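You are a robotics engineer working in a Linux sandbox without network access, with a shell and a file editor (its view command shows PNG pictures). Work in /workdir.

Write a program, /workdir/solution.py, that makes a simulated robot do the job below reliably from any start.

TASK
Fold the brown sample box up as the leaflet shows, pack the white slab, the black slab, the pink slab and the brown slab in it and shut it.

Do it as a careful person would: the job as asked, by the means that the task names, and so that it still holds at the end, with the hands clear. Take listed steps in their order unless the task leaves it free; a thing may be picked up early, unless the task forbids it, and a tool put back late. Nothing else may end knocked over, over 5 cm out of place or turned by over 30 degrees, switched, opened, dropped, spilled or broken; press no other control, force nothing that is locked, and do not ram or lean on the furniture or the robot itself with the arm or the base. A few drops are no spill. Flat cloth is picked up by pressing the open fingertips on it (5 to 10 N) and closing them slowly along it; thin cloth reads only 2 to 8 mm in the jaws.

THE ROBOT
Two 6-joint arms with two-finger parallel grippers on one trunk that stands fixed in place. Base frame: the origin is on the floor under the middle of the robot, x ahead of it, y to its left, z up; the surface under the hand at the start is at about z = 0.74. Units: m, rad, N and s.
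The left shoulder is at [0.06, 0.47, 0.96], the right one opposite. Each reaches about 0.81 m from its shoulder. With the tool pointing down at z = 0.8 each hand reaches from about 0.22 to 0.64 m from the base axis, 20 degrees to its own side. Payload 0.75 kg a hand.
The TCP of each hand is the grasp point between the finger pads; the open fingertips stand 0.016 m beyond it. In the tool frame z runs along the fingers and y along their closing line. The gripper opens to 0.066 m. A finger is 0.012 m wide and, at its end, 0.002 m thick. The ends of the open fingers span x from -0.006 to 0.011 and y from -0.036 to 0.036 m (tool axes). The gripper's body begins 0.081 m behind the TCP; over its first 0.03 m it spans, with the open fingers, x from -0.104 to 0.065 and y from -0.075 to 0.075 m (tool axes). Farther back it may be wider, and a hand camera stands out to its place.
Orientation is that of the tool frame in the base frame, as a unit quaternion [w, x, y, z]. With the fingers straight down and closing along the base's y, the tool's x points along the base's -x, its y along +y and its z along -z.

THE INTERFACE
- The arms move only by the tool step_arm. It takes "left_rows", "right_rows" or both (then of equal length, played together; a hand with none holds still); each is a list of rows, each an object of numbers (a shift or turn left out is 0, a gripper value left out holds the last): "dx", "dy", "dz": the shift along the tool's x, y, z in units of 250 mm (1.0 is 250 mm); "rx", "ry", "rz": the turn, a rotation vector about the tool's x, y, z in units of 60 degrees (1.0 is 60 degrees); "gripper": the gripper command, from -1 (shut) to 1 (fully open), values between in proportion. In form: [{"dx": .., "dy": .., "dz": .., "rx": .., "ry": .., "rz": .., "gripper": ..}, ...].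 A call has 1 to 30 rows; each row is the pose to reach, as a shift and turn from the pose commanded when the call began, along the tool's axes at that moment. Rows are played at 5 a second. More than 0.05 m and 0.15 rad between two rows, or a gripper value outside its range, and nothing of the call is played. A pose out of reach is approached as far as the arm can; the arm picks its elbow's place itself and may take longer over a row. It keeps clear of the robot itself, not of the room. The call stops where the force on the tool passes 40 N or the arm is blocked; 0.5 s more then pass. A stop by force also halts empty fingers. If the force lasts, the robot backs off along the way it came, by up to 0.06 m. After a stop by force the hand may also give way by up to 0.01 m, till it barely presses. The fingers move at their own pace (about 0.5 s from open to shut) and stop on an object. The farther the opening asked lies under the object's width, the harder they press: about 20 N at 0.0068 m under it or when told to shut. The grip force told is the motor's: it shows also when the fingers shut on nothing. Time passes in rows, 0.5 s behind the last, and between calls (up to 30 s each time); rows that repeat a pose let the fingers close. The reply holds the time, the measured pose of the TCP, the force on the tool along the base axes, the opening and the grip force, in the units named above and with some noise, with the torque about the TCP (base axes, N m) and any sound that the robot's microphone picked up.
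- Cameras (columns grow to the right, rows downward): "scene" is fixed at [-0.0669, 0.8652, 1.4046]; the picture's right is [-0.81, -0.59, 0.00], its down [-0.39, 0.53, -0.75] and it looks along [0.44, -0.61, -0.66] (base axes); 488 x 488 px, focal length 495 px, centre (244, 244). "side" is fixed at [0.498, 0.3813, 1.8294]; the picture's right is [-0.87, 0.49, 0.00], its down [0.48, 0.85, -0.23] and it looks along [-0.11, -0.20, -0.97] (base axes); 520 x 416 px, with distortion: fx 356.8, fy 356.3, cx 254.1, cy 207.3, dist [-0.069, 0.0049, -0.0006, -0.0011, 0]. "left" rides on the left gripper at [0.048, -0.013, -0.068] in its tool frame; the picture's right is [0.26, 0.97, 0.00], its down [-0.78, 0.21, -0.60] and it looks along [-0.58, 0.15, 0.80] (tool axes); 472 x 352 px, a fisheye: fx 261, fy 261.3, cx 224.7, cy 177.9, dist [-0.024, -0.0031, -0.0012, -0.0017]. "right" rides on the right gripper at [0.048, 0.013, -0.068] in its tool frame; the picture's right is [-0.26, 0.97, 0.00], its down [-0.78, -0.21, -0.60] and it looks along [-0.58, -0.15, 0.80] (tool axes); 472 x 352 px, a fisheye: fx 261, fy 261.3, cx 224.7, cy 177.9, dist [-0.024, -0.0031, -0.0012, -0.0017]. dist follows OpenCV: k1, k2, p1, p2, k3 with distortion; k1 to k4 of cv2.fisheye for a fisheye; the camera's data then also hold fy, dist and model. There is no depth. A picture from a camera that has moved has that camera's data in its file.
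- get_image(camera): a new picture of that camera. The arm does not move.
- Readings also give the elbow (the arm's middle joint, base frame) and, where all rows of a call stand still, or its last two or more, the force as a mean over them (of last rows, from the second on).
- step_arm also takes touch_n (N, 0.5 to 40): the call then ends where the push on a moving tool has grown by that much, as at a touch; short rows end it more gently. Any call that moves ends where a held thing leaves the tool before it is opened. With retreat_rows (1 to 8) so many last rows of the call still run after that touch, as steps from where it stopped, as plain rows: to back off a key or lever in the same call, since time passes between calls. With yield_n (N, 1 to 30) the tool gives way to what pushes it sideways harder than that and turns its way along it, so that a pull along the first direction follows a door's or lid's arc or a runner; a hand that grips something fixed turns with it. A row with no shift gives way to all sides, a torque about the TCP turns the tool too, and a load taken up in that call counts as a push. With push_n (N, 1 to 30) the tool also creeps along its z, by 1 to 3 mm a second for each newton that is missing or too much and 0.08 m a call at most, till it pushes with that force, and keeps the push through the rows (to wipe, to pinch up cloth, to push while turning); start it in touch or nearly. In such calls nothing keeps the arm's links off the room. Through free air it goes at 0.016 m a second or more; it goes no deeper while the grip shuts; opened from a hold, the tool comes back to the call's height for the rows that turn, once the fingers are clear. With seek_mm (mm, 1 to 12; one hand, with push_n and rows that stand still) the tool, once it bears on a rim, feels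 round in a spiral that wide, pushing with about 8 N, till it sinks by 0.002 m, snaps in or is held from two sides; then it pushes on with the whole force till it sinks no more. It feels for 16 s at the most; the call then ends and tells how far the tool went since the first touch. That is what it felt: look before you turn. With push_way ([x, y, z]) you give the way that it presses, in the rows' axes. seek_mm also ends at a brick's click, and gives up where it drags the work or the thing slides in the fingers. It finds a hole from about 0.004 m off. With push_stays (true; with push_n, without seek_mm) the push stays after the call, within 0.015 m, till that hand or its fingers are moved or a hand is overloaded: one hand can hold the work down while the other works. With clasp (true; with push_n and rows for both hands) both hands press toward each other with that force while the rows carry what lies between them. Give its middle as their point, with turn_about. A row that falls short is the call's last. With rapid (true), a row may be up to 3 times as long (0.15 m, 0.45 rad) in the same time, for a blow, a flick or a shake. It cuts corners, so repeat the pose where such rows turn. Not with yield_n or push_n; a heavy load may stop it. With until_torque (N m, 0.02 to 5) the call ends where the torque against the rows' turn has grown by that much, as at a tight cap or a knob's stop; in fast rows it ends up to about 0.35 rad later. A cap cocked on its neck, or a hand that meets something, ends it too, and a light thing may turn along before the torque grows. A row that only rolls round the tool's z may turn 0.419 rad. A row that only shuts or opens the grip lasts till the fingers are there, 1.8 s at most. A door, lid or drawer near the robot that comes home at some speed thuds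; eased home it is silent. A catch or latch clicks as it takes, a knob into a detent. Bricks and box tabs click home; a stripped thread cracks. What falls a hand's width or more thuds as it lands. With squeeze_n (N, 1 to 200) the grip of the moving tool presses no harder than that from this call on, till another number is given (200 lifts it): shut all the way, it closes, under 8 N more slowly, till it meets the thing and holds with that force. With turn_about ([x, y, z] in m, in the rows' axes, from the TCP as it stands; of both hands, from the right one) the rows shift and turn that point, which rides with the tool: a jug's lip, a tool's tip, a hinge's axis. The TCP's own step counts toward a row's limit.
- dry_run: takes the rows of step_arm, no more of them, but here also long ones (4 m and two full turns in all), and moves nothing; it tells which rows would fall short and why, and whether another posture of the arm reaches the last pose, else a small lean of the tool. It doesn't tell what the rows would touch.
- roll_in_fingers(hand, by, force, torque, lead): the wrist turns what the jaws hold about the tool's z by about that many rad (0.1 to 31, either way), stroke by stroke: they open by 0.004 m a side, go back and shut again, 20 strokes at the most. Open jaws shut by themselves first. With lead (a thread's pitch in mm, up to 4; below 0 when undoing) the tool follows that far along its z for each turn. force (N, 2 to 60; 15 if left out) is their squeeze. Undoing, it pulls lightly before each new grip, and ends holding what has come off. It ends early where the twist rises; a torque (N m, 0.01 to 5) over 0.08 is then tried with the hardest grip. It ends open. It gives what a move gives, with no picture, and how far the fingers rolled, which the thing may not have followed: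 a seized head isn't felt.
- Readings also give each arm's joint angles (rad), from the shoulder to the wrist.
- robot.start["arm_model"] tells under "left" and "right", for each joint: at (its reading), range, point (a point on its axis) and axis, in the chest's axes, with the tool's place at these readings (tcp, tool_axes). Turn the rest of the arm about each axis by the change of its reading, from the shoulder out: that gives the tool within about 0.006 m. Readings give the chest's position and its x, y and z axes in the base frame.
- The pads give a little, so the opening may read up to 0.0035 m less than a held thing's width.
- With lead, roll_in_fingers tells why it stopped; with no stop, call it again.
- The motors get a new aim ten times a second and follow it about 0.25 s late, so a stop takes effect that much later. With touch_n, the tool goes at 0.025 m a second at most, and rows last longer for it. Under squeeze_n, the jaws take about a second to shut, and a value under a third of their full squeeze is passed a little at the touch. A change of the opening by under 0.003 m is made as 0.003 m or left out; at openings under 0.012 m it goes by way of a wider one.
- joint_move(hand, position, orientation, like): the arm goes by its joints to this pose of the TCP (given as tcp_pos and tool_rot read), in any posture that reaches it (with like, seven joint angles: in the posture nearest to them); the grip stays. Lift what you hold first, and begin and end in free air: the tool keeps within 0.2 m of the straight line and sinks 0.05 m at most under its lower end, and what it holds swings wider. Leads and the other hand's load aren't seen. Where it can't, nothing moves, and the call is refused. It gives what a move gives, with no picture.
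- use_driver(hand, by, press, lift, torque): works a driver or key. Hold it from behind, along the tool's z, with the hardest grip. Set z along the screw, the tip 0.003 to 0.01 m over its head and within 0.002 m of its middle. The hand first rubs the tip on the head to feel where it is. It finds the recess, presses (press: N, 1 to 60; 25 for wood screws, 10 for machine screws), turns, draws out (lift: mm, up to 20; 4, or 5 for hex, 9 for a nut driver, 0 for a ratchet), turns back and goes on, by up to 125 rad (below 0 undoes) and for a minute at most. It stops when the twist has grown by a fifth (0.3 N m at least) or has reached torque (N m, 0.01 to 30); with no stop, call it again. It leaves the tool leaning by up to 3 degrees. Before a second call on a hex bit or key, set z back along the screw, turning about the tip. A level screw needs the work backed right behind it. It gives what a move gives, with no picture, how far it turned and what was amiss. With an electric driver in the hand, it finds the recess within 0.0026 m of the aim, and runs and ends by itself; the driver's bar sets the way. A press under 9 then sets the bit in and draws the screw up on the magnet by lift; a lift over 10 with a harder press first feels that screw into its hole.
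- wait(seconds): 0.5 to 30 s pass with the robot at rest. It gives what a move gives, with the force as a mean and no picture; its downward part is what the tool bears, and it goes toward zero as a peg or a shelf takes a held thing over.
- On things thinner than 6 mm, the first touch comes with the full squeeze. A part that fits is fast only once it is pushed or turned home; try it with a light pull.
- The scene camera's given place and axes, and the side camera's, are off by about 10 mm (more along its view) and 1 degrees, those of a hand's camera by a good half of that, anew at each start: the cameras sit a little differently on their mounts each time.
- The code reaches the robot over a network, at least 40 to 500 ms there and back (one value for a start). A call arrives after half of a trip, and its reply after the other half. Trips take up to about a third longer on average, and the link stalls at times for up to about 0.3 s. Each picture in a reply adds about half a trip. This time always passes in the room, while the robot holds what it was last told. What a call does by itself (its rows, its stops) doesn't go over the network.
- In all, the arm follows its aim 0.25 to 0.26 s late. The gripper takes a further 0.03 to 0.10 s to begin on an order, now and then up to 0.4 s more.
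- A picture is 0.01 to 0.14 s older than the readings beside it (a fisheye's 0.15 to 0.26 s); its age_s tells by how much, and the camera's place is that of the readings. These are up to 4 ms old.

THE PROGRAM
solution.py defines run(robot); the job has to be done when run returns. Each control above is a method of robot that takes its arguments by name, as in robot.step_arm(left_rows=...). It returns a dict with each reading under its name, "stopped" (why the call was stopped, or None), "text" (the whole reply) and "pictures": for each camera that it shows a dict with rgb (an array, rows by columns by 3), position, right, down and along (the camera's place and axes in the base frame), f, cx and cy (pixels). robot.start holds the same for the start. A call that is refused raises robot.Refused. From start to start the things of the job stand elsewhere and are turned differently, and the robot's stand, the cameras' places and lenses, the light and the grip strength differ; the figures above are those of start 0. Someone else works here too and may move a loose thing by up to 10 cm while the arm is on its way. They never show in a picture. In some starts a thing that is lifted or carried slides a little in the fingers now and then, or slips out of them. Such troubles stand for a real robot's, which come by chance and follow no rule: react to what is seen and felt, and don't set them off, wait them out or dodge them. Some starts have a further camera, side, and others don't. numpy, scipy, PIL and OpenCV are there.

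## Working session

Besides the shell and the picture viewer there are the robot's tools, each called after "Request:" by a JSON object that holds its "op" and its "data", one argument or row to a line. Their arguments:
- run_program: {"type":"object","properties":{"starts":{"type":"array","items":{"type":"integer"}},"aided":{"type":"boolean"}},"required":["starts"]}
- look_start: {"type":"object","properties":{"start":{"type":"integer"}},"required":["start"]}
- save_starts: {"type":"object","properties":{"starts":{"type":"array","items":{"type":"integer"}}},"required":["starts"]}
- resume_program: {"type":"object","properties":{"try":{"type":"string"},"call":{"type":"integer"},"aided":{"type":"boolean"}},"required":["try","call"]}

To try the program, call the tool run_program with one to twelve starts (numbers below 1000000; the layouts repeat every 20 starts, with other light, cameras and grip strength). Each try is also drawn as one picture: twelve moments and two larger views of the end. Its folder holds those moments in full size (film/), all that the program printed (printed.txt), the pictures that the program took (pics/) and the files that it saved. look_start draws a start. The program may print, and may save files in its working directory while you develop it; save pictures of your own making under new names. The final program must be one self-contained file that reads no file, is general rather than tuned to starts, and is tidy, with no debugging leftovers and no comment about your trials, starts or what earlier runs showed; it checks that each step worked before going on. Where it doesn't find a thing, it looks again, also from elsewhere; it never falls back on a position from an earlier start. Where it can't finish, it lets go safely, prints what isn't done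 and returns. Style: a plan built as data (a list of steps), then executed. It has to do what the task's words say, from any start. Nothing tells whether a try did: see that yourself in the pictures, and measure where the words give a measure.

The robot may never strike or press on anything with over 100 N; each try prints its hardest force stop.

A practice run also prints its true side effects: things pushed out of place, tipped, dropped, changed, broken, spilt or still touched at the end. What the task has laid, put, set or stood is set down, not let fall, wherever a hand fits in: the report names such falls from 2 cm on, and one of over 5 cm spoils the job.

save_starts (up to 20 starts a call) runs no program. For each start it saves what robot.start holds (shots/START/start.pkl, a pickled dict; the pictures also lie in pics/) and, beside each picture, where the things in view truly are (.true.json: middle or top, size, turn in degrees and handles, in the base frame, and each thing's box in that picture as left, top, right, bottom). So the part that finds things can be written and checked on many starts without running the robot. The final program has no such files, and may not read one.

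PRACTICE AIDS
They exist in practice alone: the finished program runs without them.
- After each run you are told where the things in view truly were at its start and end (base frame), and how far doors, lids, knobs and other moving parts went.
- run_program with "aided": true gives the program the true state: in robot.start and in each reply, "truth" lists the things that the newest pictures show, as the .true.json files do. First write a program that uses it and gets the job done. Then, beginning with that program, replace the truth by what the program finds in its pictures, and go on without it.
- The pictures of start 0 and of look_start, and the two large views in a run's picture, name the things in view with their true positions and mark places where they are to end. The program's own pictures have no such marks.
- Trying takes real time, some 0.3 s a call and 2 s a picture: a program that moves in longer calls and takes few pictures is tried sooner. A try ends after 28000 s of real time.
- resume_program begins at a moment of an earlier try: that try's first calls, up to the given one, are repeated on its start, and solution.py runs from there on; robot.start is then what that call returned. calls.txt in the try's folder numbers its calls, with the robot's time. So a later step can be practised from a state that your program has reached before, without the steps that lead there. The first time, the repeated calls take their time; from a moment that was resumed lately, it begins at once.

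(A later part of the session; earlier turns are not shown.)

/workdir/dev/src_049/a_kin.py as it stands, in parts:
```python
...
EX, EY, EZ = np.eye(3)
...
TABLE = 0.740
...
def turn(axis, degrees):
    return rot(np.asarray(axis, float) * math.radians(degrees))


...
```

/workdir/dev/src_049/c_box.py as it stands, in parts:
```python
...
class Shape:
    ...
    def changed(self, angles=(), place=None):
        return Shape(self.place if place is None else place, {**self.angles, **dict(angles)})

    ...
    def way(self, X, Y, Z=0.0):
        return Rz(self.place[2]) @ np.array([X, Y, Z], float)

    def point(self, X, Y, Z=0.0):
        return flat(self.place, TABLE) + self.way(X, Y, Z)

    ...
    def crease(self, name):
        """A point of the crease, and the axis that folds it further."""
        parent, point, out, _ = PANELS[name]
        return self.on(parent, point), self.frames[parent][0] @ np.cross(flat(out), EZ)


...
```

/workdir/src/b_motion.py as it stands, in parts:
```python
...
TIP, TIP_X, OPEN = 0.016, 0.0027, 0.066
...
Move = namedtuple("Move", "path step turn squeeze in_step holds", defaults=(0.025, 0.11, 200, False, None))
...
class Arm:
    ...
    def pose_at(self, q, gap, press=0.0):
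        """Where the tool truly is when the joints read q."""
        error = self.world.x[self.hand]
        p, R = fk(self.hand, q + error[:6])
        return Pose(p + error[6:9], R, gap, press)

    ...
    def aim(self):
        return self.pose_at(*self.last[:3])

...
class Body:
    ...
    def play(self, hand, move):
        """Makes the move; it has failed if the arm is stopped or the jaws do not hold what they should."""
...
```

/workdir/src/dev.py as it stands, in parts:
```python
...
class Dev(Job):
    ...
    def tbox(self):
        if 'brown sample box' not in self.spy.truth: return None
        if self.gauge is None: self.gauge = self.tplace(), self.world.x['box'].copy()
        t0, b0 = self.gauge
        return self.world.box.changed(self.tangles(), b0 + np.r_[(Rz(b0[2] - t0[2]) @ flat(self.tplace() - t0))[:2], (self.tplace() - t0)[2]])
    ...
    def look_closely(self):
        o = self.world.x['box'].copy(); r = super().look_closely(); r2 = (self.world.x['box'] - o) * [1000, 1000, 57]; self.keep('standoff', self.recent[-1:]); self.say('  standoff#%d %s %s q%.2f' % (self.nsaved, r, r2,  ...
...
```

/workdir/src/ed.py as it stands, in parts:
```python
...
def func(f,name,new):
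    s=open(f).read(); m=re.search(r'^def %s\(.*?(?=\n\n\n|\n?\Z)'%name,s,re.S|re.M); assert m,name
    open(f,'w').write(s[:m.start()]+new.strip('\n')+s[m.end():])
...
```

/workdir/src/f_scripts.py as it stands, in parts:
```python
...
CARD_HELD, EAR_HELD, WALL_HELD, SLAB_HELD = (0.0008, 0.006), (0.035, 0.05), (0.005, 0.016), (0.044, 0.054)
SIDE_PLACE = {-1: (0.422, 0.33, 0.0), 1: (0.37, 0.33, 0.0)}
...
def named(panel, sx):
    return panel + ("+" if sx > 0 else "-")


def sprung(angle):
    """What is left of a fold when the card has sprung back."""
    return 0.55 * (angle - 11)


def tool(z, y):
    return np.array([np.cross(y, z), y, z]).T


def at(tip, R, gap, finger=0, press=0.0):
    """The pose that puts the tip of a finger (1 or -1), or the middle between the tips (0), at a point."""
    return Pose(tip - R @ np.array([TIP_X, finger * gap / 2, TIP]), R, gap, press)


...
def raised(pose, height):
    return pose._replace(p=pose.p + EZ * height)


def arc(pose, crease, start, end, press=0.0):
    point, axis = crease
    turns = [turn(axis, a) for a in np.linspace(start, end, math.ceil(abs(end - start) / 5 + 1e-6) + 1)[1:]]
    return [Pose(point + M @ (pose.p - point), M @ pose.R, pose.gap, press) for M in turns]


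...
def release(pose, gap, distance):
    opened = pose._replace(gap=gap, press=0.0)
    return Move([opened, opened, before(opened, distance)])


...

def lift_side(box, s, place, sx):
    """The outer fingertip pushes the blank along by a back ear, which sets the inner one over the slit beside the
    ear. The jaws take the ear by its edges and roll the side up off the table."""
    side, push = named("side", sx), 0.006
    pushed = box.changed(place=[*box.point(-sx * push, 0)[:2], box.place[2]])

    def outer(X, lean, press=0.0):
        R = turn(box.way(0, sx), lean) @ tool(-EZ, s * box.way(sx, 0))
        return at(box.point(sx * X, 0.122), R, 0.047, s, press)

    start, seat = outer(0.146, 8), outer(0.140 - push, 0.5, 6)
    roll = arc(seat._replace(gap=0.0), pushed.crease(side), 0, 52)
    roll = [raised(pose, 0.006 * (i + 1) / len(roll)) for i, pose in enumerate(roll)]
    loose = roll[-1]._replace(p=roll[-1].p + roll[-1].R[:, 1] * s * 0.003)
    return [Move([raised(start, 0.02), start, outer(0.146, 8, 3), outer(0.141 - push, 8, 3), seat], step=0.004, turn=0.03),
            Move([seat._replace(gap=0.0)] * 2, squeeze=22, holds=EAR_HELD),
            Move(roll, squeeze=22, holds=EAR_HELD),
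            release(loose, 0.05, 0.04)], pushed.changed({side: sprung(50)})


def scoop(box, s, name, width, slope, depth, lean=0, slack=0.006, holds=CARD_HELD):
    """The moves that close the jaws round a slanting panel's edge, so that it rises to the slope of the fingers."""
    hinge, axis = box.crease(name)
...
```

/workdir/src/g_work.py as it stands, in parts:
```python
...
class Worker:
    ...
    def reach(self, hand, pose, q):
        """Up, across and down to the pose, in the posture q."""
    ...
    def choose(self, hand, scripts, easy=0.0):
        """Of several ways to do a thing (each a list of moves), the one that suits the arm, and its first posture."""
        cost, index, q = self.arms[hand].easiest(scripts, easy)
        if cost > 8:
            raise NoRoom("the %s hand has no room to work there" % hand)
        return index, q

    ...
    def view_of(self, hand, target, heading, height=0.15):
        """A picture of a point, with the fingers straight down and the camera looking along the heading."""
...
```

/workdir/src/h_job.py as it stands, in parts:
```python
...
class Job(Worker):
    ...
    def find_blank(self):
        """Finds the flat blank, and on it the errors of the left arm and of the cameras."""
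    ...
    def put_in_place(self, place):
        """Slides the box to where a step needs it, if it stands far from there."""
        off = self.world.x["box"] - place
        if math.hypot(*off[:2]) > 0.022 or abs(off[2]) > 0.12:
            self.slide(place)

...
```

```bash
cd /workdir/src; cat d_vision.py dev.py; cat mk.sh b.py ed.py lib.py
```

```text
# ---------------------------------------------------------------- pictures

def sample(image, uv):
    flat_uv = uv.reshape(len(uv), -1, 2).astype(np.float32)
    return cv2.remap(image, flat_uv[..., 0], flat_uv[..., 1], cv2.INTER_LINEAR).reshape(uv.shape[:-1])


def tints(rgb):
    """Red over green, green over blue and brightness, as logarithms."""
    return np.log(rgb + 4) @ np.float32([[1, 0, 1 / 3], [-1, 1, 1 / 3], [0, -1, 1 / 3]])


def normals(along, outward):
    n = np.stack([along[:, 1], -along[:, 0]], 1) / (np.linalg.norm(along, axis=1)[:, None] + 1e-9)
    return n * np.where(np.sum(n * outward, 1) < 0, -1, 1)[:, None]


class View:
    """A picture with its lens, the joint readings of its arm, and the features that tell card from wood."""

    def __init__(self, name, picture, joints=None, gap=OPEN):
        self.name, self.lens, self.joints, self.gap = name, picture, joints, gap
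        u, _, vt = np.linalg.svd(np.array([picture["right"], picture["down"], picture["along"]], float).T)
        self.told = (np.array(picture["position"], float), u @ vt)
        self.wobble = np.zeros(6)
        self.rgb = cv2.GaussianBlur(picture["rgb"].astype(np.float32), (0, 0), 0.7)
        self.log = np.log(self.rgb + 4)
        self.red = self.log @ np.float32([1, -1.3, 0.3])
        self.light = self.log.mean(2)
        warmth = cv2.GaussianBlur(self.log[..., 0] - self.log[..., 2], (0, 0), 1)
        self.warm = (warmth > 0.45 * np.percentile(warmth, 75)).astype(np.float32)
        self.wood = np.median(tints(self.rgb[(self.warm > 0) & (self.light > np.percentile(self.light, 55))]), 0)

    def free(self, mount):
        """1 where the picture is not hidden by the fingers."""
        free = np.ones(self.light.shape, np.float32)
        for s in (-1, 1) if mount else ():
            points = np.array([(TIP_X + a * (0.006 + 0.33 * d), s * (self.gap / 2 + b * (0.003 + 0.35 * d)), TIP - d)
                               for d in np.arange(-0.001, 0.075, 0.005) for a in (-1, 1) for b in (-0.1, 1)])
            cv2.fillConvexPoly(free, cv2.convexHull(self.project(mount, points).astype(np.int32)), 0)
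        return cv2.erode(free, np.ones((5, 5)))

    def pixels(self, q):
        """Where points given in the camera's own axes show."""
        lens, (x, y, z) = self.lens, np.moveaxis(q, -1, 0)
        if lens.get("model") == "fisheye":
            r = np.hypot(x, y) + 1e-12
            angle = np.arctan2(r, z)
            gain = angle * np.polyval(np.r_[1, lens["dist"][:4]][::-1], np.minimum(angle, 1.3) ** 2) / r
            u, v = x * gain, y * gain
        else:
            u, v = x / np.maximum(z, 0.01), y / np.maximum(z, 0.01)
            if lens.get("dist") is not None:
                k1, k2, p1, p2, k3 = lens["dist"]
                r2 = np.minimum(u * u + v * v, 2)
                gain = 1 + r2 * (k1 + r2 * (k2 + r2 * k3))
                u, v = (u * gain + 2 * p1 * u * v + p2 * (r2 + 2 * u * u),
                        v * gain + p1 * (r2 + 2 * v * v) + 2 * p2 * u * v)
        return np.stack([lens["f"] * u + lens["cx"], lens.get("fy", lens["f"]) * v + lens["cy"]], -1)

    def project(self, camera, points):
        return self.pixels((points - camera[0]) @ camera[1])


def finger_outline():
    """Points, directions and outward ways of the open fingers' outline, in the tool's axes."""
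    rows = []
    for s in (-1, 1):
        rows += [([x, s * .033, TIP], [1, 0, 0], [0, -s, 0]) for x in (.0003, .0027, .0052)]
        for d in np.arange(.003, .036, .003):
            rows.append(([-.0021 - .31 * d, s * (.033 + .07 * d), TIP - d], [-.31, s * .07, -1], [-1, -s, 0]))
            rows.append(([.0076 + .235 * d, s * (.0356 + .325 * d), TIP - d], [.235, s * .325, -1], [1, 0, 0]))
    return [np.array(column, float) for column in zip(*rows)]


def find_mount(view):
    """The hand camera's place and axes on the tool, from the open fingers in its picture, and how well they fit."""
    (points, along, outward), (p, R) = finger_outline(), fk(view.name, view.joints)
    place, axes = told = (R.T @ (view.told[0] - p), R.T @ view.told[1])
    image = view.rgb[..., 0].copy()
    uv = view.project(told, points)
    n = normals(view.project(told, points + along * .001) - uv, view.project(told, points + outward * .001) - uv)
    steps = np.arange(-.0165, .0166, .0015)
    shifts = np.array(np.meshgrid(steps, steps, steps * 1.3)).reshape(3, -1).T
    uv = view.project(told, points[None] - shifts[:, None])
    place = place + shifts[np.clip(sample(image, uv + 3 * n) - sample(image, uv - 3 * n), -20, 40).sum(1).argmax()]
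    for reach in (5, 3, 2):
        uv, d = view.project((place, axes), points), np.arange(-reach - 4, reach + 4.1, .25)
        rise = gaussian_filter1d(sample(image, uv[:, None] + d[:, None] * n[:, None]), 3, axis=1, order=1)[:, 16:-16]
        found, weight = uv + d[16:-16][rise.argmax(1)][:, None] * n, np.clip(rise.max(1) / 2 - .3, 0, 1)
        fit = least_squares(lambda t: np.sum((view.project((t, axes), points) - found) * n, 1) * weight, place,
                            loss="soft_l1", f_scale=0.5, x_scale=0.01)
        place = fit.x
    return place, axes, float(np.mean(weight * (np.abs(fit.fun) < 1)))


OUTLINE, CREASE, STEP = range(3)
# An arm's errors: its joints' zeros, its shoulder's place, and its camera's turn about the fingertips.
ARM_SPREAD = np.array([.035, .015, .015, .045, .035, .04, .008, .008, .005, .01, .01])
LENS_SPREAD = np.array([.015] * 3 + [.015] * 3)
# How far the pictures bear a model out: the weight of the evidence, and the share of its edges that are found.
Fit = namedtuple("Fit", "score share")
WOBBLE = {True: np.array([.0006] * 3 + [.0025] * 3), False: np.array([.0005] * 3 + [.0005] * 3)}


class World:
    """What is known: the errors of arms and fixed cameras, the box's place, and the angle of each crease."""

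    def __init__(self):
        self.x = {"box": np.zeros(3), "left": np.zeros(11), "right": np.zeros(11), "scene": np.zeros(6),
                  "side": np.zeros(6), **{name: np.zeros(1) for name in CREASES}}
        self.mount = {}

    def learn_mount(self, views):
        places, axes, _ = zip(*sorted(map(find_mount, views), key=lambda mount: -mount[2])[:3])
        self.mount[views[0].name] = (np.median(places, 0), axes[0])

    @property
    def box(self):
        return Shape(self.x["box"], {name: math.degrees(self.x[name][0]) for name in CREASES})

    @box.setter
    def box(self, shape):
        self.x.update({name: np.radians([angle]) for name, angle in shape.angles.items()}, box=shape.place.copy())

    def frames(self, x=None):
        x = x or self.x
        return fold(x["box"], {name: float(x[name][0]) for name in CREASES})

    def camera(self, view, x=None, wobble=None):
        error = (x or self.x)[view.name]
        if view.name in HANDS:
            p, R = fk(view.name, view.joints + error[:6])
            (place, axes), turned = self.mount[view.name], R @ Rx(error[9]) @ Ry(error[10])
            t, R = p + error[6:9] + turned @ place, turned @ axes
        else:
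            t, R = view.told[0] + error[:3], rot(error[3:]) @ view.told[1]
        wobble = view.wobble if wobble is None else wobble
        return t + wobble[:3], rot(wobble[3:]) @ R

    def edges(self, view, x=None):
        """The model's edges as the view should show them: points in the blank, pixels, and their kind."""
        frames, camera = self.frames(x), self.camera(view, x)
        middle, along = carry(frames, MARK), carry(frames, MARK_ALONG, True)
        face = carry(frames, np.tile(EZ, (len(MARK), 1)), True)
        out, sight = np.cross(along, face), middle - camera[0]
        far = np.linalg.norm(sight, axis=1)
        across = np.cross(along, sight)
        across *= (np.sign(np.sum(across * out, 1)) / np.linalg.norm(across, axis=1))[:, None]
        lift = np.where(MARK_CREASE, -np.sign(np.sum(face * sight, 1)), np.sign(np.sum(face * across, 1)))
        points = middle + face * (lift * CARD / 2)[:, None]
        seen = first_hit(frames, camera[0], middle) * far > far - 0.005
        beyond, before = (first_hit(frames, camera[0], points + s * across * 0.005) for s in (1, -1))
        free = np.isinf(beyond) != np.isinf(before)
        across = np.where((free & np.isinf(before))[:, None], -across, across)
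        bent = np.array([0] + [abs((x or self.x)[name][0]) for name in CREASES])[MARK_PANEL] > 0.35
        kind = np.where(free, OUTLINE, np.where(MARK_CREASE & ~bent, CREASE, STEP))
        slit = ~free & ~MARK_CREASE & (np.abs(np.minimum(beyond, 9) - np.minimum(before, 8)) * far < 0.012)
        uv = view.project(camera, points)
        run = view.project(camera, points + along * .003) - view.project(camera, points - along * .003)
        n = normals(run, view.project(camera, points + across * .002) - uv)
        inside = np.all((uv > 3) & (uv < np.array(view.red.shape[::-1]) - 4), axis=1)
        local = MARK + EZ * (lift * CARD / 2)[:, None]
        return SimpleNamespace(use=seen & ~slit & inside, points=points, across=across, uv=uv, run=run, n=n, kind=kind,
                               points_at=lambda x: carry(self.frames(x), local))

    def slab_edges(self, view, name):
        """The slab's outline as the view should show it."""
        camera, place = self.camera(view), self.x[name]
        points = on_slab(place, SLAB_MARK)
        facing = np.einsum("nij,nj->ni", SLAB_FACES @ Rz(place[2]).T, camera[0] - points) > 0
        uv = view.project(camera, points)
        run = view.project(camera, on_slab(place, SLAB_MARK + 0.005 * np.cross(*SLAB_FACES.swapaxes(0, 1)))) - uv
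        return SimpleNamespace(use=facing[:, 0] != facing[:, 1], uv=uv, run=run, n=normals(run, uv - uv.mean(0)),
                               kind=np.full(len(uv), OUTLINE), points_at=lambda x: on_slab(x[name], SLAB_MARK))

    def match(self, view, thing, reach):
        """Looks across each of the thing's edges, up to `reach` pixels, for the place that looks most like it."""
        edges = self.edges(view) if thing == "box" else self.slab_edges(view, thing)
        d = np.arange(-reach - 4, reach + 4.1, 0.5)
        line = edges.uv[:, None] + d[:, None] * edges.n[:, None]
        run = edges.run * np.maximum(1, 4 / (np.linalg.norm(edges.run, axis=1) + 1e-6))[:, None]

        def profile(image):
            return sum(sample(image, line + a * run[:, None]) for a in (-.6, -.3, 0, .3, .6)) / 5

        visible = view.free(self.mount.get(view.name))
        if thing == "box":
            light, kind, visible = profile(view.light), edges.kind[:, None], visible * view.warm
            outline = -gaussian_filter1d(profile(view.red), 3, axis=1, order=1) / 0.0035
            crease = gaussian_filter1d(light, 3, axis=1, order=2) / 0.003
            step = np.abs(gaussian_filter1d(light, 2.5, axis=1, order=1)) / 0.015
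            answer = np.where(kind == OUTLINE, outline, np.where(kind == CREASE, crease, step))
        else:
            stone = np.clip(profile((tints(view.rgb) - view.wood)[..., :2] @ np.float32(SLABS[thing].apart)), 0, 1)
            answer = -gaussian_filter1d(stone, 3, axis=1, order=1) / 0.04
        clear = (minimum_filter1d(profile(visible), 15, axis=1) > 0.95) & edges.use[:, None]
        d, answer = d[8:-8], (answer * clear)[:, 8:-8]
        best = np.argmax(np.minimum(answer, 1.5 + 0.1 * answer) * np.exp(-0.5 * (d / reach) ** 2), 1)
        edges.weight = np.clip(answer[np.arange(len(best)), best] - 0.3, 0, 1) * (
            (edges.kind == OUTLINE) | (reach <= 6))
        edges.found, edges.clear = edges.uv + d[best][:, None] * edges.n, clear[:, clear.shape[1] // 2]
        edges.view, edges.hangs_on = view, [view.name, thing] + CREASES * (thing == "box")
        return edges

    def misses(self, edges, x=None, wobble=None):
        uv = edges.view.project(self.camera(edges.view, x, wobble), edges.points_at(x or self.x))
        return np.sum((uv - edges.found) * edges.n, 1)

    def fit(self, views, priors, reaches=(12, 8, 5, 3, 2)):
        """Fits the named unknowns (name: (mean, spread)) to the edges in the views."""
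        things = [name for name in priors if name in SLABS] or ["box"]
        slots = [(name, i) for name in priors for i in range(len(self.x[name]))]
        mean = np.concatenate([np.broadcast_to(m, len(self.x[name])) for name, (m, _) in priors.items()])
        firm = np.concatenate([np.broadcast_to(s, len(self.x[name])) for name, (_, s) in priors.items()]
                              + [WOBBLE[view.name in HANDS] for view in views]) ** -2.0
        for reach in reaches:
            matches = [self.match(view, thing, reach) for view in views for thing in things]
            for _ in range(2):
                H, g = np.diag(firm), firm * np.concatenate(
                    [np.concatenate([self.x[name] for name in priors]) - mean] + [view.wobble for view in views])
                for edges in matches:
                    miss = self.misses(edges)
                    J = np.zeros((len(miss), len(firm)))
                    for j, (name, i) in enumerate(slots):
                        if name in edges.hangs_on:
                            x = dict(self.x, **{name: self.x[name] + 1e-5 * np.eye(len(self.x[name]))[i]})
                            J[:, j] = (self.misses(edges, x) - miss) / 1e-5
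                    for i in range(6):
                        J[:, len(slots) + 6 * views.index(edges.view) + i] = (self.misses(
                            edges, wobble=edges.view.wobble + 1e-5 * np.eye(6)[i]) - miss) / 1e-5
                    weight = edges.weight / (1 + (miss / max(1, reach / 3)) ** 2) / max(1, reach / 4)
                    H, g = H + J.T @ (J * weight[:, None]), g + J.T @ (weight * miss)
                move = -np.linalg.solve(H, g)
                for j, (name, i) in enumerate(slots):
                    self.x[name] = self.x[name] + move[j] * np.eye(len(self.x[name]))[i]
                for k, view in enumerate(views):
                    view.wobble = view.wobble + move[len(slots) + 6 * k:][:6]
        return self.tally(matches)

    def tally(self, matches, within=1.5):
        found = np.concatenate([(edges.weight > 0.2) & (np.abs(self.misses(edges)) < within) for edges in matches])
        plain = np.concatenate([edges.clear & (edges.kind != CREASE) for edges in matches])
        good, seen = found.sum(), (found | plain).sum()
        return Fit(good - 1.3 * (seen - good), good / max(30, seen))

    def settle(self, views, guesses, loose):
        """Finds the box's shape, starting from the guesses, of which the first is the likeliest. The loose creases
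        may be far from any of them."""
        def refined(shape, reaches):
            self.box = shape
            for view in views:
                view.wobble = np.zeros(6)
            priors = {name: (self.x[name].copy(), 0.15 if name in loose else 0.04)
                      for name in CREASES if name in loose or shape.may_give(name)}
            return self.fit(views, dict(priors, box=(shape.place, (0.01, 0.01, 0.05))), reaches), self.box
< truncated lines 259-264 >
...     def best(first, *others):
            other = max(others, key=lambda result: result[0], default=first)
            return other if other[0].score > first[0].score + 4 * len(views) else first

        shape = swung = refined(best(*(refined(guess, (16, 10, 6, 3, 2)) for guess in guesses))[1], (3, 2))[1]
        for name in loose:
            swung = max((swung.changed({name: angle}) for angle in np.arange(0, 106, 3.0)), key=evidence)
        fit, self.box = best(refined(shape, (3, 2)), refined(swung, (6, 3, 2)))
        return fit

    def spot_slab(self, view, name, middle, span, foot=BOARD):
        """How well the best place within `span` of a point fits the slab's colour and size, and that place."""
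        cell, camera = 0.002, self.camera(view)
        steps = np.arange(-span - 0.05, span + 0.05, cell)
        grid = np.dstack(np.meshgrid(middle[0] + steps, middle[1] + steps, [foot + SLAB_SIZE[2]])).astype(float)
        uv = view.project(camera, grid).astype(np.float32)
        top = cv2.remap(cv2.GaussianBlur(view.rgb, (0, 0), 1), uv[..., 0], uv[..., 1], cv2.INTER_LINEAR)
        free = sample(view.free(self.mount.get(view.name)), uv) * ((grid - camera[0]) @ camera[1][:, 2] > 0)
        tint, light = tints(cv2.GaussianBlur(top, (0, 0), 2)) - view.wood, tints(top)[..., 2]
        grain = np.abs(light - cv2.GaussianBlur(light, (0, 0), 1.5))
        speckle = cv2.medianBlur(np.uint8(grain.clip(0, 1) * 255), 7) / 255
        look = np.dstack([tint, np.minimum(speckle, 0.03)])
        alike = np.exp(-0.5 * np.sum(((look - SLABS[name].look) / LOOK_SPREAD) ** 2, 2)) * free
        stone = np.clip(tint[..., :2] @ SLABS[name].apart, 0, 1) * free
        spots, best = np.dstack(np.meshgrid(*[np.arange(-30, 31) * cell] * 2)), (-1, None)
        for yaw in np.radians(np.arange(0, 180, 7.5)):
            beyond = np.max(np.abs(spots @ Rz(yaw)[:2, :2]) - SLAB_SIZE[:2] / 2, 2)
            inside, ring = beyond < -0.002, (beyond > 0.004) & (beyond < 0.016)
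            score = (cv2.filter2D(alike, -1, inside / inside.sum())
                     - cv2.filter2D(np.maximum(alike, stone), -1, ring / ring.sum()))[25:-25, 25:-25]
            row, column = np.unravel_index(score.argmax(), score.shape)
            if score[row, column] > best[0]:
                best = (score[row, column], np.r_[grid[row + 25, column + 25, :2], yaw, foot])
        return best

    def sweep(self, views, places, width=0.008):
        """How well the box's outline, as it is folded now, fits each of the places (x, y, turn)."""
        total, here = np.zeros(len(places)), self.x["box"]
        for view in views:
            edges, camera = self.edges(view), self.camera(view)
            pick = np.flatnonzero((edges.kind == OUTLINE) & (edges.use | (view.name not in HANDS)))[::2]
            if not len(pick):
                continue
            blur = width * view.lens["f"] / np.linalg.norm(camera[0] - [here[0], here[1], TABLE]) / 2
            warm = cv2.GaussianBlur(view.warm, (0, 0), blur)
            red = cv2.GaussianBlur(view.red * view.warm, (0, 0), blur) / (warm + 1e-3)
            pairs = np.concatenate([edges.points[pick] + s * width * edges.across[pick] for s in (-1, 1)])
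            pairs = pairs - flat(here)
            for turn in np.unique(places[:, 2]):
                rows = np.flatnonzero(places[:, 2] == turn)
                uv = view.project(camera, (pairs @ Rz(turn - here[2]).T)[None] + (places[rows] * [1, 1, 0])[:, None])
                (a, b), (wa, wb) = np.split(sample(red, uv), 2, 1), np.split(sample(warm, uv) > 0.7, 2, 1)
                total[rows] += np.sum(np.clip((a - b) / 0.03, -1, 1) * wa * wb - 0.1 * ~wa, 1)
        return total

    def search(self, views, middle, span, turn_span, step=0.008, turn_step=0.05):
        shifts = np.arange(-span, span + 1e-6, step)
        places = middle + np.array(np.meshgrid(shifts, shifts, np.arange(-turn_span, turn_span + 1e-6, turn_step))
                                   ).reshape(3, -1).T
        self.x["box"] = np.array(middle, float)
        scores = self.sweep(views, places, step)
        self.x["box"] = places[scores.argmax()]
        return scores.max()


# ================= development harness (not part of the final program)
import pickle, base64, time, traceback
np.set_printoptions(linewidth=200, suppress=True, precision=1)
TRUE = {'left side': 'side-', 'right side': 'side+', 'left front ear': 'front ear-', 'right front ear': 'front ear+', 'left back ear': 'back ear-', 'right back ear': 'back ear+',
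        'front wall': 'front', 'wall top': 'rim', 'inner wall': 'inner', 'back wall': 'back', 'lid': 'lid', 'lid flap': 'flap', 'left lid wing': 'wing-', 'right lid wing': 'wing+'}
ABBR = {'side-': 'S-', 'side+': 'S+', 'front ear-': 'FE-', 'front ear+': 'FE+', 'back ear-': 'BE-', 'back ear+': 'BE+', 'front': 'F', 'rim': 'R', 'inner': 'I', 'back': 'B', 'lid': 'L', 'flap': 'FL', 'wing-': 'W-', 'wing+': 'W+'}
class Spy:
    def __init__(self, robot):
        self.r, self.n, self.start, self.Refused, self.truth, self.heard = robot, 0, robot.start, robot.Refused, {}, ''
        self.note(robot.start)
    def note(self, r):
        self.truth.update({t['name']: t for t in r.get('truth', [])})
        self.heard += ' '.join(re.findall(r'heard: .*', r.get('text', '')))
    def __getattr__(self, k):
        f = getattr(self.r, k)
        def call(*a, **kw):
            r = f(*a, **kw); self.n += 1; self.note(r); return r
        return call
LOG = open('log.txt', 'w') if 'run' in globals() and not globals().get('OFFLINE') else None
def log(*a):
    LOG.write(' '.join(map(str, a)) + '\n'); LOG.flush()
class Dev(Job):
    KEEP = ('moved', 'packed', 'doubts_')
    def __init__(self, robot):
        super().__init__(Spy(robot)); self.spy = self.body.robot; self.nsaved = 0; self.shown = {}; self.gauge = None; self.title = 'start'; self.t0 = time.time(); self.doubts_ = None
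        play = self.body.play
        def logged(hand, move):
            try: play(hand, move)
            finally:
                note(hand, 'in' if self.inside else 'free')
                if self.inside: self.say('  .', hand)
        self.joint_log = []; travel = self.body.travel
        def note(hand, kind):
            a = self.arms[hand]; self.joint_log.append((hand, kind, self.title, a.last.q.copy(), a.last.side.copy(), a.last.press, a.bias.copy(), a.q.copy(), a.gap, tuple(a.last.command)))
        def travelled(hand, q): travel(hand, q); note(hand, 'travel')
        self.body.play = logged; self.body.travel = travelled; self.inside = False
        if STATE:
            d = pickle.loads(base64.b64decode(STATE))
            self.spy.n, self.gauge = d['n'], d['gauge']; self.spy.truth = {**d['truth'], **self.spy.truth}
            self.world.x.update(d['x']); self.world.mount = d['mount']
            for k, v in d.get('more', {}).items(): setattr(self, k, v)
            for h, a in self.arms.items(): a.bias, a.last = d['arms'][h][0], Row(*d['arms'][h][1])
    def mark(self):
        pickle.dump(dict(n=self.spy.n, gauge=self.gauge, truth=self.spy.truth, x=self.world.x, mount=self.world.mount, more={k: getattr(self, k, None) for k in self.KEEP},
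                         arms={h: (a.bias, tuple(a.last)) for h, a in self.arms.items()}), open('mark_%d.pkl' % self.spy.n, 'wb'))
    def play(self, hand, moves):
        self.inside = True
        try: super().play(hand, moves)
        finally: self.inside = False
    def tplace(self):
        b = self.spy.truth['brown sample box']; return np.array([b['centre'][0], b['centre'][1], math.radians(b['yaw'])])
    def tangles(self):
        return {n: self.spy.truth['brown sample box ' + k]['now'] for k, n in TRUE.items() if 'brown sample box ' + k in self.spy.truth}
    def tbox(self):
        if 'brown sample box' not in self.spy.truth: return None
        if self.gauge is None: self.gauge = self.tplace(), self.world.x['box'].copy()
        t0, b0 = self.gauge
        return self.world.box.changed(self.tangles(), b0 + np.r_[(Rz(b0[2] - t0[2]) @ flat(self.tplace() - t0))[:2], (self.tplace() - t0)[2]])
    def say(self, tag, hand='left'):
        a = self.arms[hand]; s = ''
        if 'brown sample box' in self.spy.truth:
            b = self.spy.truth['brown sample box']; A = self.tangles()
            s = 'box %d,%d y%d' % (*(np.array(b['centre'][:2]) * 1000).round(), b['yaw']) + (' t%d' % b['tilt'] if b['tilt'] else '')
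            s += ''.join(' %s=%.0f' % (ABBR[k], v) for k, v in A.items() if abs(v - self.shown.get(k, 0)) > 2.5)
            self.shown.update({k: v for k, v in A.items() if abs(v - self.shown.get(k, 0)) > 2.5})
        if tag == '  .': tag += ' e%s F%s g%.1f' % (((a.pose_at(a.q, 0).p - a.aim.p) * 1000).round().astype(int), np.round(self.body.reply[hand + '_wrist_force']).astype(int), a.gap * 1000)
        log(tag, '|', s, self.spy.heard); self.spy.heard = ''
    def keep(self, tag, views, **more):
        t = self.tbox(); self.nsaved += 1
        pickle.dump(dict(tag=tag, title=self.title, views=[(v.name, v.lens, v.joints, v.gap) for v in views], x={k: x.copy() for k, x in self.world.x.items()}, mount=dict(self.world.mount),
                         true=t and (t.place, t.angles), truth=dict(self.spy.truth), **more), open('views_%03d.pkl' % self.nsaved, 'wb'))
    def picture(self, camera):
        v = super().picture(camera); self.recent = (getattr(self, 'recent', []) + [v])[-8:]; return v
    def survey(self, guesses, loose=(), sure=True):
        settle = self.world.settle
        def watched(views, guesses, loose):
            fit = settle(views, guesses, loose); b, t = self.world.box, self.tbox()
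            self.keep('survey', views, guesses=[(g.place, g.angles) for g in guesses], loose=list(loose))
            self.say('  survey#%d q%.2f %s' % (self.nsaved, fit.share, ' '.join('%s%.0f' % (ABBR[k], b.angles[k]) for k in loose)) + (' d%s %s' % (((b.place - t.place) * [1000, 1000, 57]).round().astype(int),
                     ' '.join('%s%+.0f' % (ABBR[k], b.angles[k] - t.angles[k]) for k in CREASES if abs(b.angles[k] - t.angles[k]) > 4)) if t else ''))
            return fit
        self.world.settle = watched
        try: return super().survey(guesses, loose, sure)
        finally: del self.world.settle
    def find_box(self, guesses):
        g = super().find_box(guesses); t = self.tbox(); self.keep('find', self.recent[-2:], guesses=[(g.place, g.angles) for g in guesses])
        self.say('  find#%d %s' % (self.nsaved, t and (g[0].place - t.place) * [1000, 1000, 57])); return g
    def look_closely(self):
        o = self.world.x['box'].copy(); r = super().look_closely(); r2 = (self.world.x['box'] - o) * [1000, 1000, 57]; self.keep('standoff', self.recent[-1:]); self.say('  standoff#%d %s %s q%.2f' % (self.nsaved, r, r2, self.world.tally([self.world.match(self.recent[-1], 'box', 2)]).share)); return r
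    def slab(self, name):
        t = self.spy.truth.get(name + ' slab')
        return '%s est %s' % (name, self.world.x[name] * [1000, 1000, 57.3, 1000]) + (' true %s y%d t%d' % (np.array(t['centre']) * 1000, t['yaw'], t['tilt']) if t else '')
    def see_slab(self, hand, name):
        old = self.world.x[name].copy()
        try: return super().see_slab(hand, name)
        finally: self.keep('see', self.recent[-1:], name=name, old=old); self.say('  see#%d %s %s' % (self.nsaved, hand, self.slab(name)))
    def seek_slab(self, name, places):
        try: return super().seek_slab(name, places)
        finally: self.keep('seek', self.recent[-2:], name=name); self.say('  seek#%d %s' % (self.nsaved, self.slab(name)))
def run(robot):
    W = Dev(robot); steps = plan()
    def wrap(step):
        def do(job, step_, leave):
            W.title = step.title; W.mark(); log('== %s (mark %d, %.0f s)' % (step.title, W.spy.n, time.time() - W.t0))
            try: return step.do(job, step, leave)
            except Failed as e: log('  FAILED', e); raise Failed('@%d ' % W.spy.n + str(e)[-90:])
            finally:
                if step.stage == 'slabs' and W.knows_slabs(): W.keep('slabs', W.recent[-6:]); [log('  ', W.slab(k)) for k in SLABS]
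        return step._replace(do=do)
    try:
        if not STATE:
            fit = W.find_blank(); W.tbox(); W.keep('blank', W.recent[-7:]); W.say('calib %.2f %s efforts %.1f %.1f' % (fit.share, W.world.x['left'] * 1000, W.effort(1), W.effort(-1)))
        steps = [wrap(s) for s in plan()]
        steps = steps[:next((i + 1 for i, s in enumerate(steps) if s.title == UNTIL), len(steps))]
        execute(W, steps); print('DONE', end=' ')
    except (Failed, Lost) as e: print('STOPPED', e)
    except Exception: print(traceback.format_exc()[-900:])
    pickle.dump(W.joint_log, open('joints.pkl', 'wb')); W.picture('scene'); W.say('end'); print('%d calls %.0f s' % (W.spy.n, time.time() - W.t0))
UNTIL = None
#!/bin/bash
# mk.sh 'python body' [run mark]
cd /workdir/src
echo "$1" > x_exp.py
python3 b.py x_exp.py $2 $3
import sys,glob,base64,pickle,py_compile,os
# usage: b.py exp.py [run mark]   |   b.py final
os.chdir('/workdir/src')
src=''.join(open(f).read() for f in sorted(glob.glob('[a-z]_*.py')) if not f.startswith(('t_','x_')))
if sys.argv[1]!='final':
    state=None
    if len(sys.argv)>2:
        f=sorted(glob.glob('../runs/*%s*/mark_%s.pkl'%(sys.argv[2],sys.argv[3])))[-1]
        raw=open(f,'rb').read(); state=base64.b64encode(raw); print(f.split('/')[2],'call',pickle.loads(raw)['n'])
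    src+='\nSTATE = %r\n'%state+open('dev.py').read()+open(sys.argv[1]).read()
open('../solution.py','w').write(src)
py_compile.compile('../solution.py',doraise=True)
import re
def sub(f,a,b,n=1):
    s=open(f).read(); assert a in s,(f,a[:50]); open(f,'w').write(s.replace(a,b,n))
def func(f,name,new):
    s=open(f).read(); m=re.search(r'^def %s\(.*?(?=\n\n\n|\n?\Z)'%name,s,re.S|re.M); assert m,name
    open(f,'w').write(s[:m.start()]+new.strip('\n')+s[m.end():])
def meth(f,name,new):
    s=open(f).read(); m=re.search(r'^    def %s\(.*?(?=\n\n    (def |# -|@)|\n\n\n|\n?\Z)'%name,s,re.S|re.M); assert m,name
    new=new.strip('\n'); open(f,'w').write(s[:m.start()-(0 if new else 2)]+new+s[m.end():])
import glob as _g, pickle, sys
STATE=None; OFFLINE=True
exec(compile(''.join(open(f).read() for f in sorted(_g.glob('/workdir/src/[a-z]_*.py')) if not f.split('/')[-1].startswith(('t_','x_')))+open('/workdir/src/dev.py').read(),'lib','exec'))
class Fake:
    """kinematic stand-in for the robot"""
    class Refused(Exception): pass
    def __init__(s,n=11): s.start=pickle.load(open(f'/workdir/shots/{n}/start.pkl','rb'))
def fake(n=11):
    W=Job(Fake(n)); W.rows=0
    def play(hand,move):
        a=W.arms[hand]; r=a.rows(move); W.rows+=len(r); a.last=r[-1]; a.q=a.last.q; W.track+=[x.q for x in r]
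    def travel(hand,q):
        a=W.arms[hand]; a.last=a.row(a.last,q,a.last.gap,0.); a.q=q
    W.track=[]; W.body.play,W.body.travel=play,travel; W.at_start=lambda c:None
    return W
```

```bash
cd /workdir/src; cat body_probe.txt; ls ../runs | tail -20; grep -n "==" ../runs/051_start4/log.txt | head -50; cat ../dev/m.py
```

```text
def run(robot):
    W=Dev(robot); A=W.arms['left']; box=W.world.box; sx=-1 if box.angles['side+']>60 else 1
    moves=[lift_side(box,s,None,sx)[0] for s in (1,-1)]; i,q=W.choose('left',moves); s=(1,-1)[i]; gap=.054
    def inner(X,z,press=0,lean=-3,Y=.122): return at(W.world.box.point(sx*X,Y,z),turn(box.way(0,sx),lean)@tool(-EZ,s*box.way(sx,0)),gap,-s,press)
    def rep(tag):
        p=A.pose_at(A.q,A.gap); tip=p.p+p.R@np.array([TIP_X,-s*A.gap/2,TIP]); X=W.world.box.own(tip)[0]*sx; t=W.tbox()
        return '%s X%.1f z%.1f F%s g%.1f b%.0f'%(tag,X*1000,(tip[2]-TABLE)*1000,np.round(W.body.reply['left_wrist_force'])[[0,2]].astype(int),A.gap*1000,(t.place[0]-box.place[0])*1000*sx)
    W.reach('left',inner(.093,.02),q); W.look_closely()
    for X in (.080,.089,.091,.092,.093,.094,.095,.097):
        n=W.spy.n; W.body.play('left',Move([raised(A.aim._replace(press=0),.012),inner(X,.012),inner(X,.007)],step=.004)); a=rep('air'); W.body.home_in('left'); b=rep('homed %d'%(W.spy.n-n-1))
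        W.body.play('left',Move([inner(X,.003 if X<.085 else 0),inner(X,.003 if X<.085 else 0,3)],step=.002)); c=rep('down')
        if X<.085:
            for f in (6,12): W.body.play('left',Move([inner(X,.003,f)]*2)); c+=' | '+rep('p%d'%f)
        print('%.0f: %s | %s | %s'%(X*1000,' '.join(a.split()[:3]),' '.join(b.split()[:4]),c))
    W.body.play('left',Move([raised(A.aim._replace(press=0),.03)]))
042_start11
043_start11
044_start11
045_start11
046_start11
047_start11
048_start11
048_start4
049_start11
049_start2
049_start4
049_start7
050_start11
050_start2
050_start4
050_start7
051_start0
051_start4
051_start7
052_start4
2:== lift the far side (mark 21, 23 s)
9:== bend the far side up (mark 39, 66 s)
16:== fold the far side up (mark 56, 98 s)
28:== lift the near side (mark 86, 265 s)
36:== lift the near side (mark 106, 297 s)
45:== lift the near side (mark 127, 340 s)
53:== lift the near side (mark 147, 371 s)
61:== lift the near side (mark 167, 403 s)
68:== bend the near side up (mark 184, 434 s)
75:== fold the near side up (mark 201, 467 s)
87:== fold the near front ear in (mark 223, 543 s)
96:== fold the near back ear in (mark 241, 576 s)
104:== fold the near back ear in (mark 258, 594 s)
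113:== fold the far front ear in (mark 277, 631 s)
122:== fold the far back ear in (mark 295, 663 s)
131:== lift the front wall (mark 314, 703 s)
148:== lift the front wall (mark 363, 791 s)
165:== lift the front wall (mark 412, 879 s)
182:== lift the front wall (mark 461, 964 s)
199:== lift the front wall (mark 510, 1052 s)
216:== lift the front wall (mark 559, 1136 s)
import sys,glob,cv2,numpy as np,os
# usage: m.py run pattern [cols] [scale]
run=sys.argv[1]
if not os.path.isdir(run): run=sorted(glob.glob('/workdir/runs/*'+run+'*'))[-1]
fs=[]
for pat in sys.argv[2].split(','):
    fs+=sorted(glob.glob(f'{run}/pics/{pat}.png')) if not pat.startswith('film') else sorted(glob.glob(f'{run}/{pat}.png'))
cols=int(sys.argv[3]) if len(sys.argv)>3 else 3
W=int(sys.argv[4]) if len(sys.argv)>4 else 472
H=int(W*0.78)
ims=[]
for f in fs:
    im=cv2.imread(f); k=min(W/im.shape[1],H/im.shape[0]); im=cv2.resize(im,None,fx=k,fy=k,interpolation=cv2.INTER_CUBIC if k>1 else cv2.INTER_AREA)
    im=(255*(im/255.)**0.8).astype(np.uint8)
    c=np.zeros((H,W,3),np.uint8); c[:im.shape[0],:im.shape[1]]=im[:H,:W]
    cv2.putText(c,os.path.basename(f)[:-4],(3,14),0,0.5,(0,255,255),1); ims.append(c)
while len(ims)%cols: ims.append(np.zeros((H,W,3),np.uint8))
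cv2.imwrite('/workdir/pics/tmp.png',np.vstack([np.hstack(ims[i:i+cols]) for i in range(0,len(ims),cols)]))
print(len(fs))
```

```bash
cd /workdir/src; cat > /tmp/e1.py <<'EOF'
from ed import *
func('f_scripts.py','lift_side','''
def lift_side(box, s, place, sx):
    """The jaws come down astride a back ear, the outer fingertip a little lower. As they close, it pushes the ear's
    edge till the slit beside the ear lies under the inner one. They take the ear by its edges and roll the side up."""
    side, middle, gap = named("side", sx), 0.1115, 0.0476
    pushed = box.changed(place=[*box.point(sx * (middle + gap / 2 - 0.140), 0)[:2], box.place[2]])

    def astride(gap, lean, height, press=0.0):
        R = turn(box.way(0, sx), lean) @ tool(-EZ, s * box.way(sx, 0))
        return at(box.point(sx * middle, 0.122, height), R, gap, 0, press)

    start, seat = astride(OPEN, 2.4, 0.002), astride(gap, 0, 0.0, 7)
    roll = arc(seat._replace(gap=0.0), pushed.crease(side), 0, 52)
    roll = [raised(pose, 0.006 * (i + 1) / len(roll)) for i, pose in enumerate(roll)]
    loose = roll[-1]._replace(p=roll[-1].p + roll[-1].R[:, 1] * s * 0.003)
    return [Move([raised(start, 0.02), start, start._replace(press=4)], step=0.004),
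            Move([astride(gap, 2.4, 0.002, 4) for gap in np.linspace(OPEN, gap, 6)[1:]]),
            Move([seat], turn=0.015),
            Move([seat._replace(gap=0.0)] * 2, squeeze=22, holds=EAR_HELD),
            Move(roll, squeeze=22, holds=EAR_HELD),
            release(loose, 0.05, 0.04)], pushed.changed({side: sprung(50)})
''')
EOF
python3 /tmp/e1.py
cat > body_lift.txt <<'EOF'
def run(robot):
    W=Dev(robot); A=W.arms['left']; W.find_blank(); W.tbox()
    for sx in (1,-1):
        W.put_in_place(SIDE_PLACE[sx]); out=[]
        for off in (0,-.003,.003,0,-.002,.002):
            box=W.world.box; moves=[lift_side(box,s,None,sx)[0] for s in (1,-1)]; i,q=W.choose('left',moves); s=(1,-1)[i]
            W.reach('left',moves[i][0].path[0],q); W.look_closely(); t0=W.tbox(); box=W.world.box
            moves,after=lift_side(box.changed(place=[*box.point(sx*off,0)[:2],box.place[2]]),s,None,sx); line='%d %+.0f:'%(sx,off*1000)
            try:
                for m in moves[:4]:
                    try: W.body.play('left',m)
                    finally:
                        p=A.pose_at(A.q,A.gap); e=p.p-A.aim.p
                        line+=' x%.1f z%.1f F%d g%.1f b%.0f |'%(e@box.way(sx,0)*1000,(p.p[2]-TIP-TABLE)*1000,W.body.reply['left_wrist_force'][2],A.gap*1000,(W.tbox().place[0]-t0.place[0])*1000*sx)
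            except Failed as e: line+=' FAIL '+str(e)[-30:]
            print(line); o=A.aim._replace(gap=.05,press=0); W.body.play('left',Move([o,raised(o,.03)]))
            W.view_of('left',box.point(0,.05),.5); W.world.box=W.tbox()
EOF
./mk.sh "$(cat body_lift.txt)"
```

```text
Traceback (most recent call last):
  File "/tmp/e1.py", line 1, in <module>
    from ed import *
ModuleNotFoundError: No module named 'ed'
```

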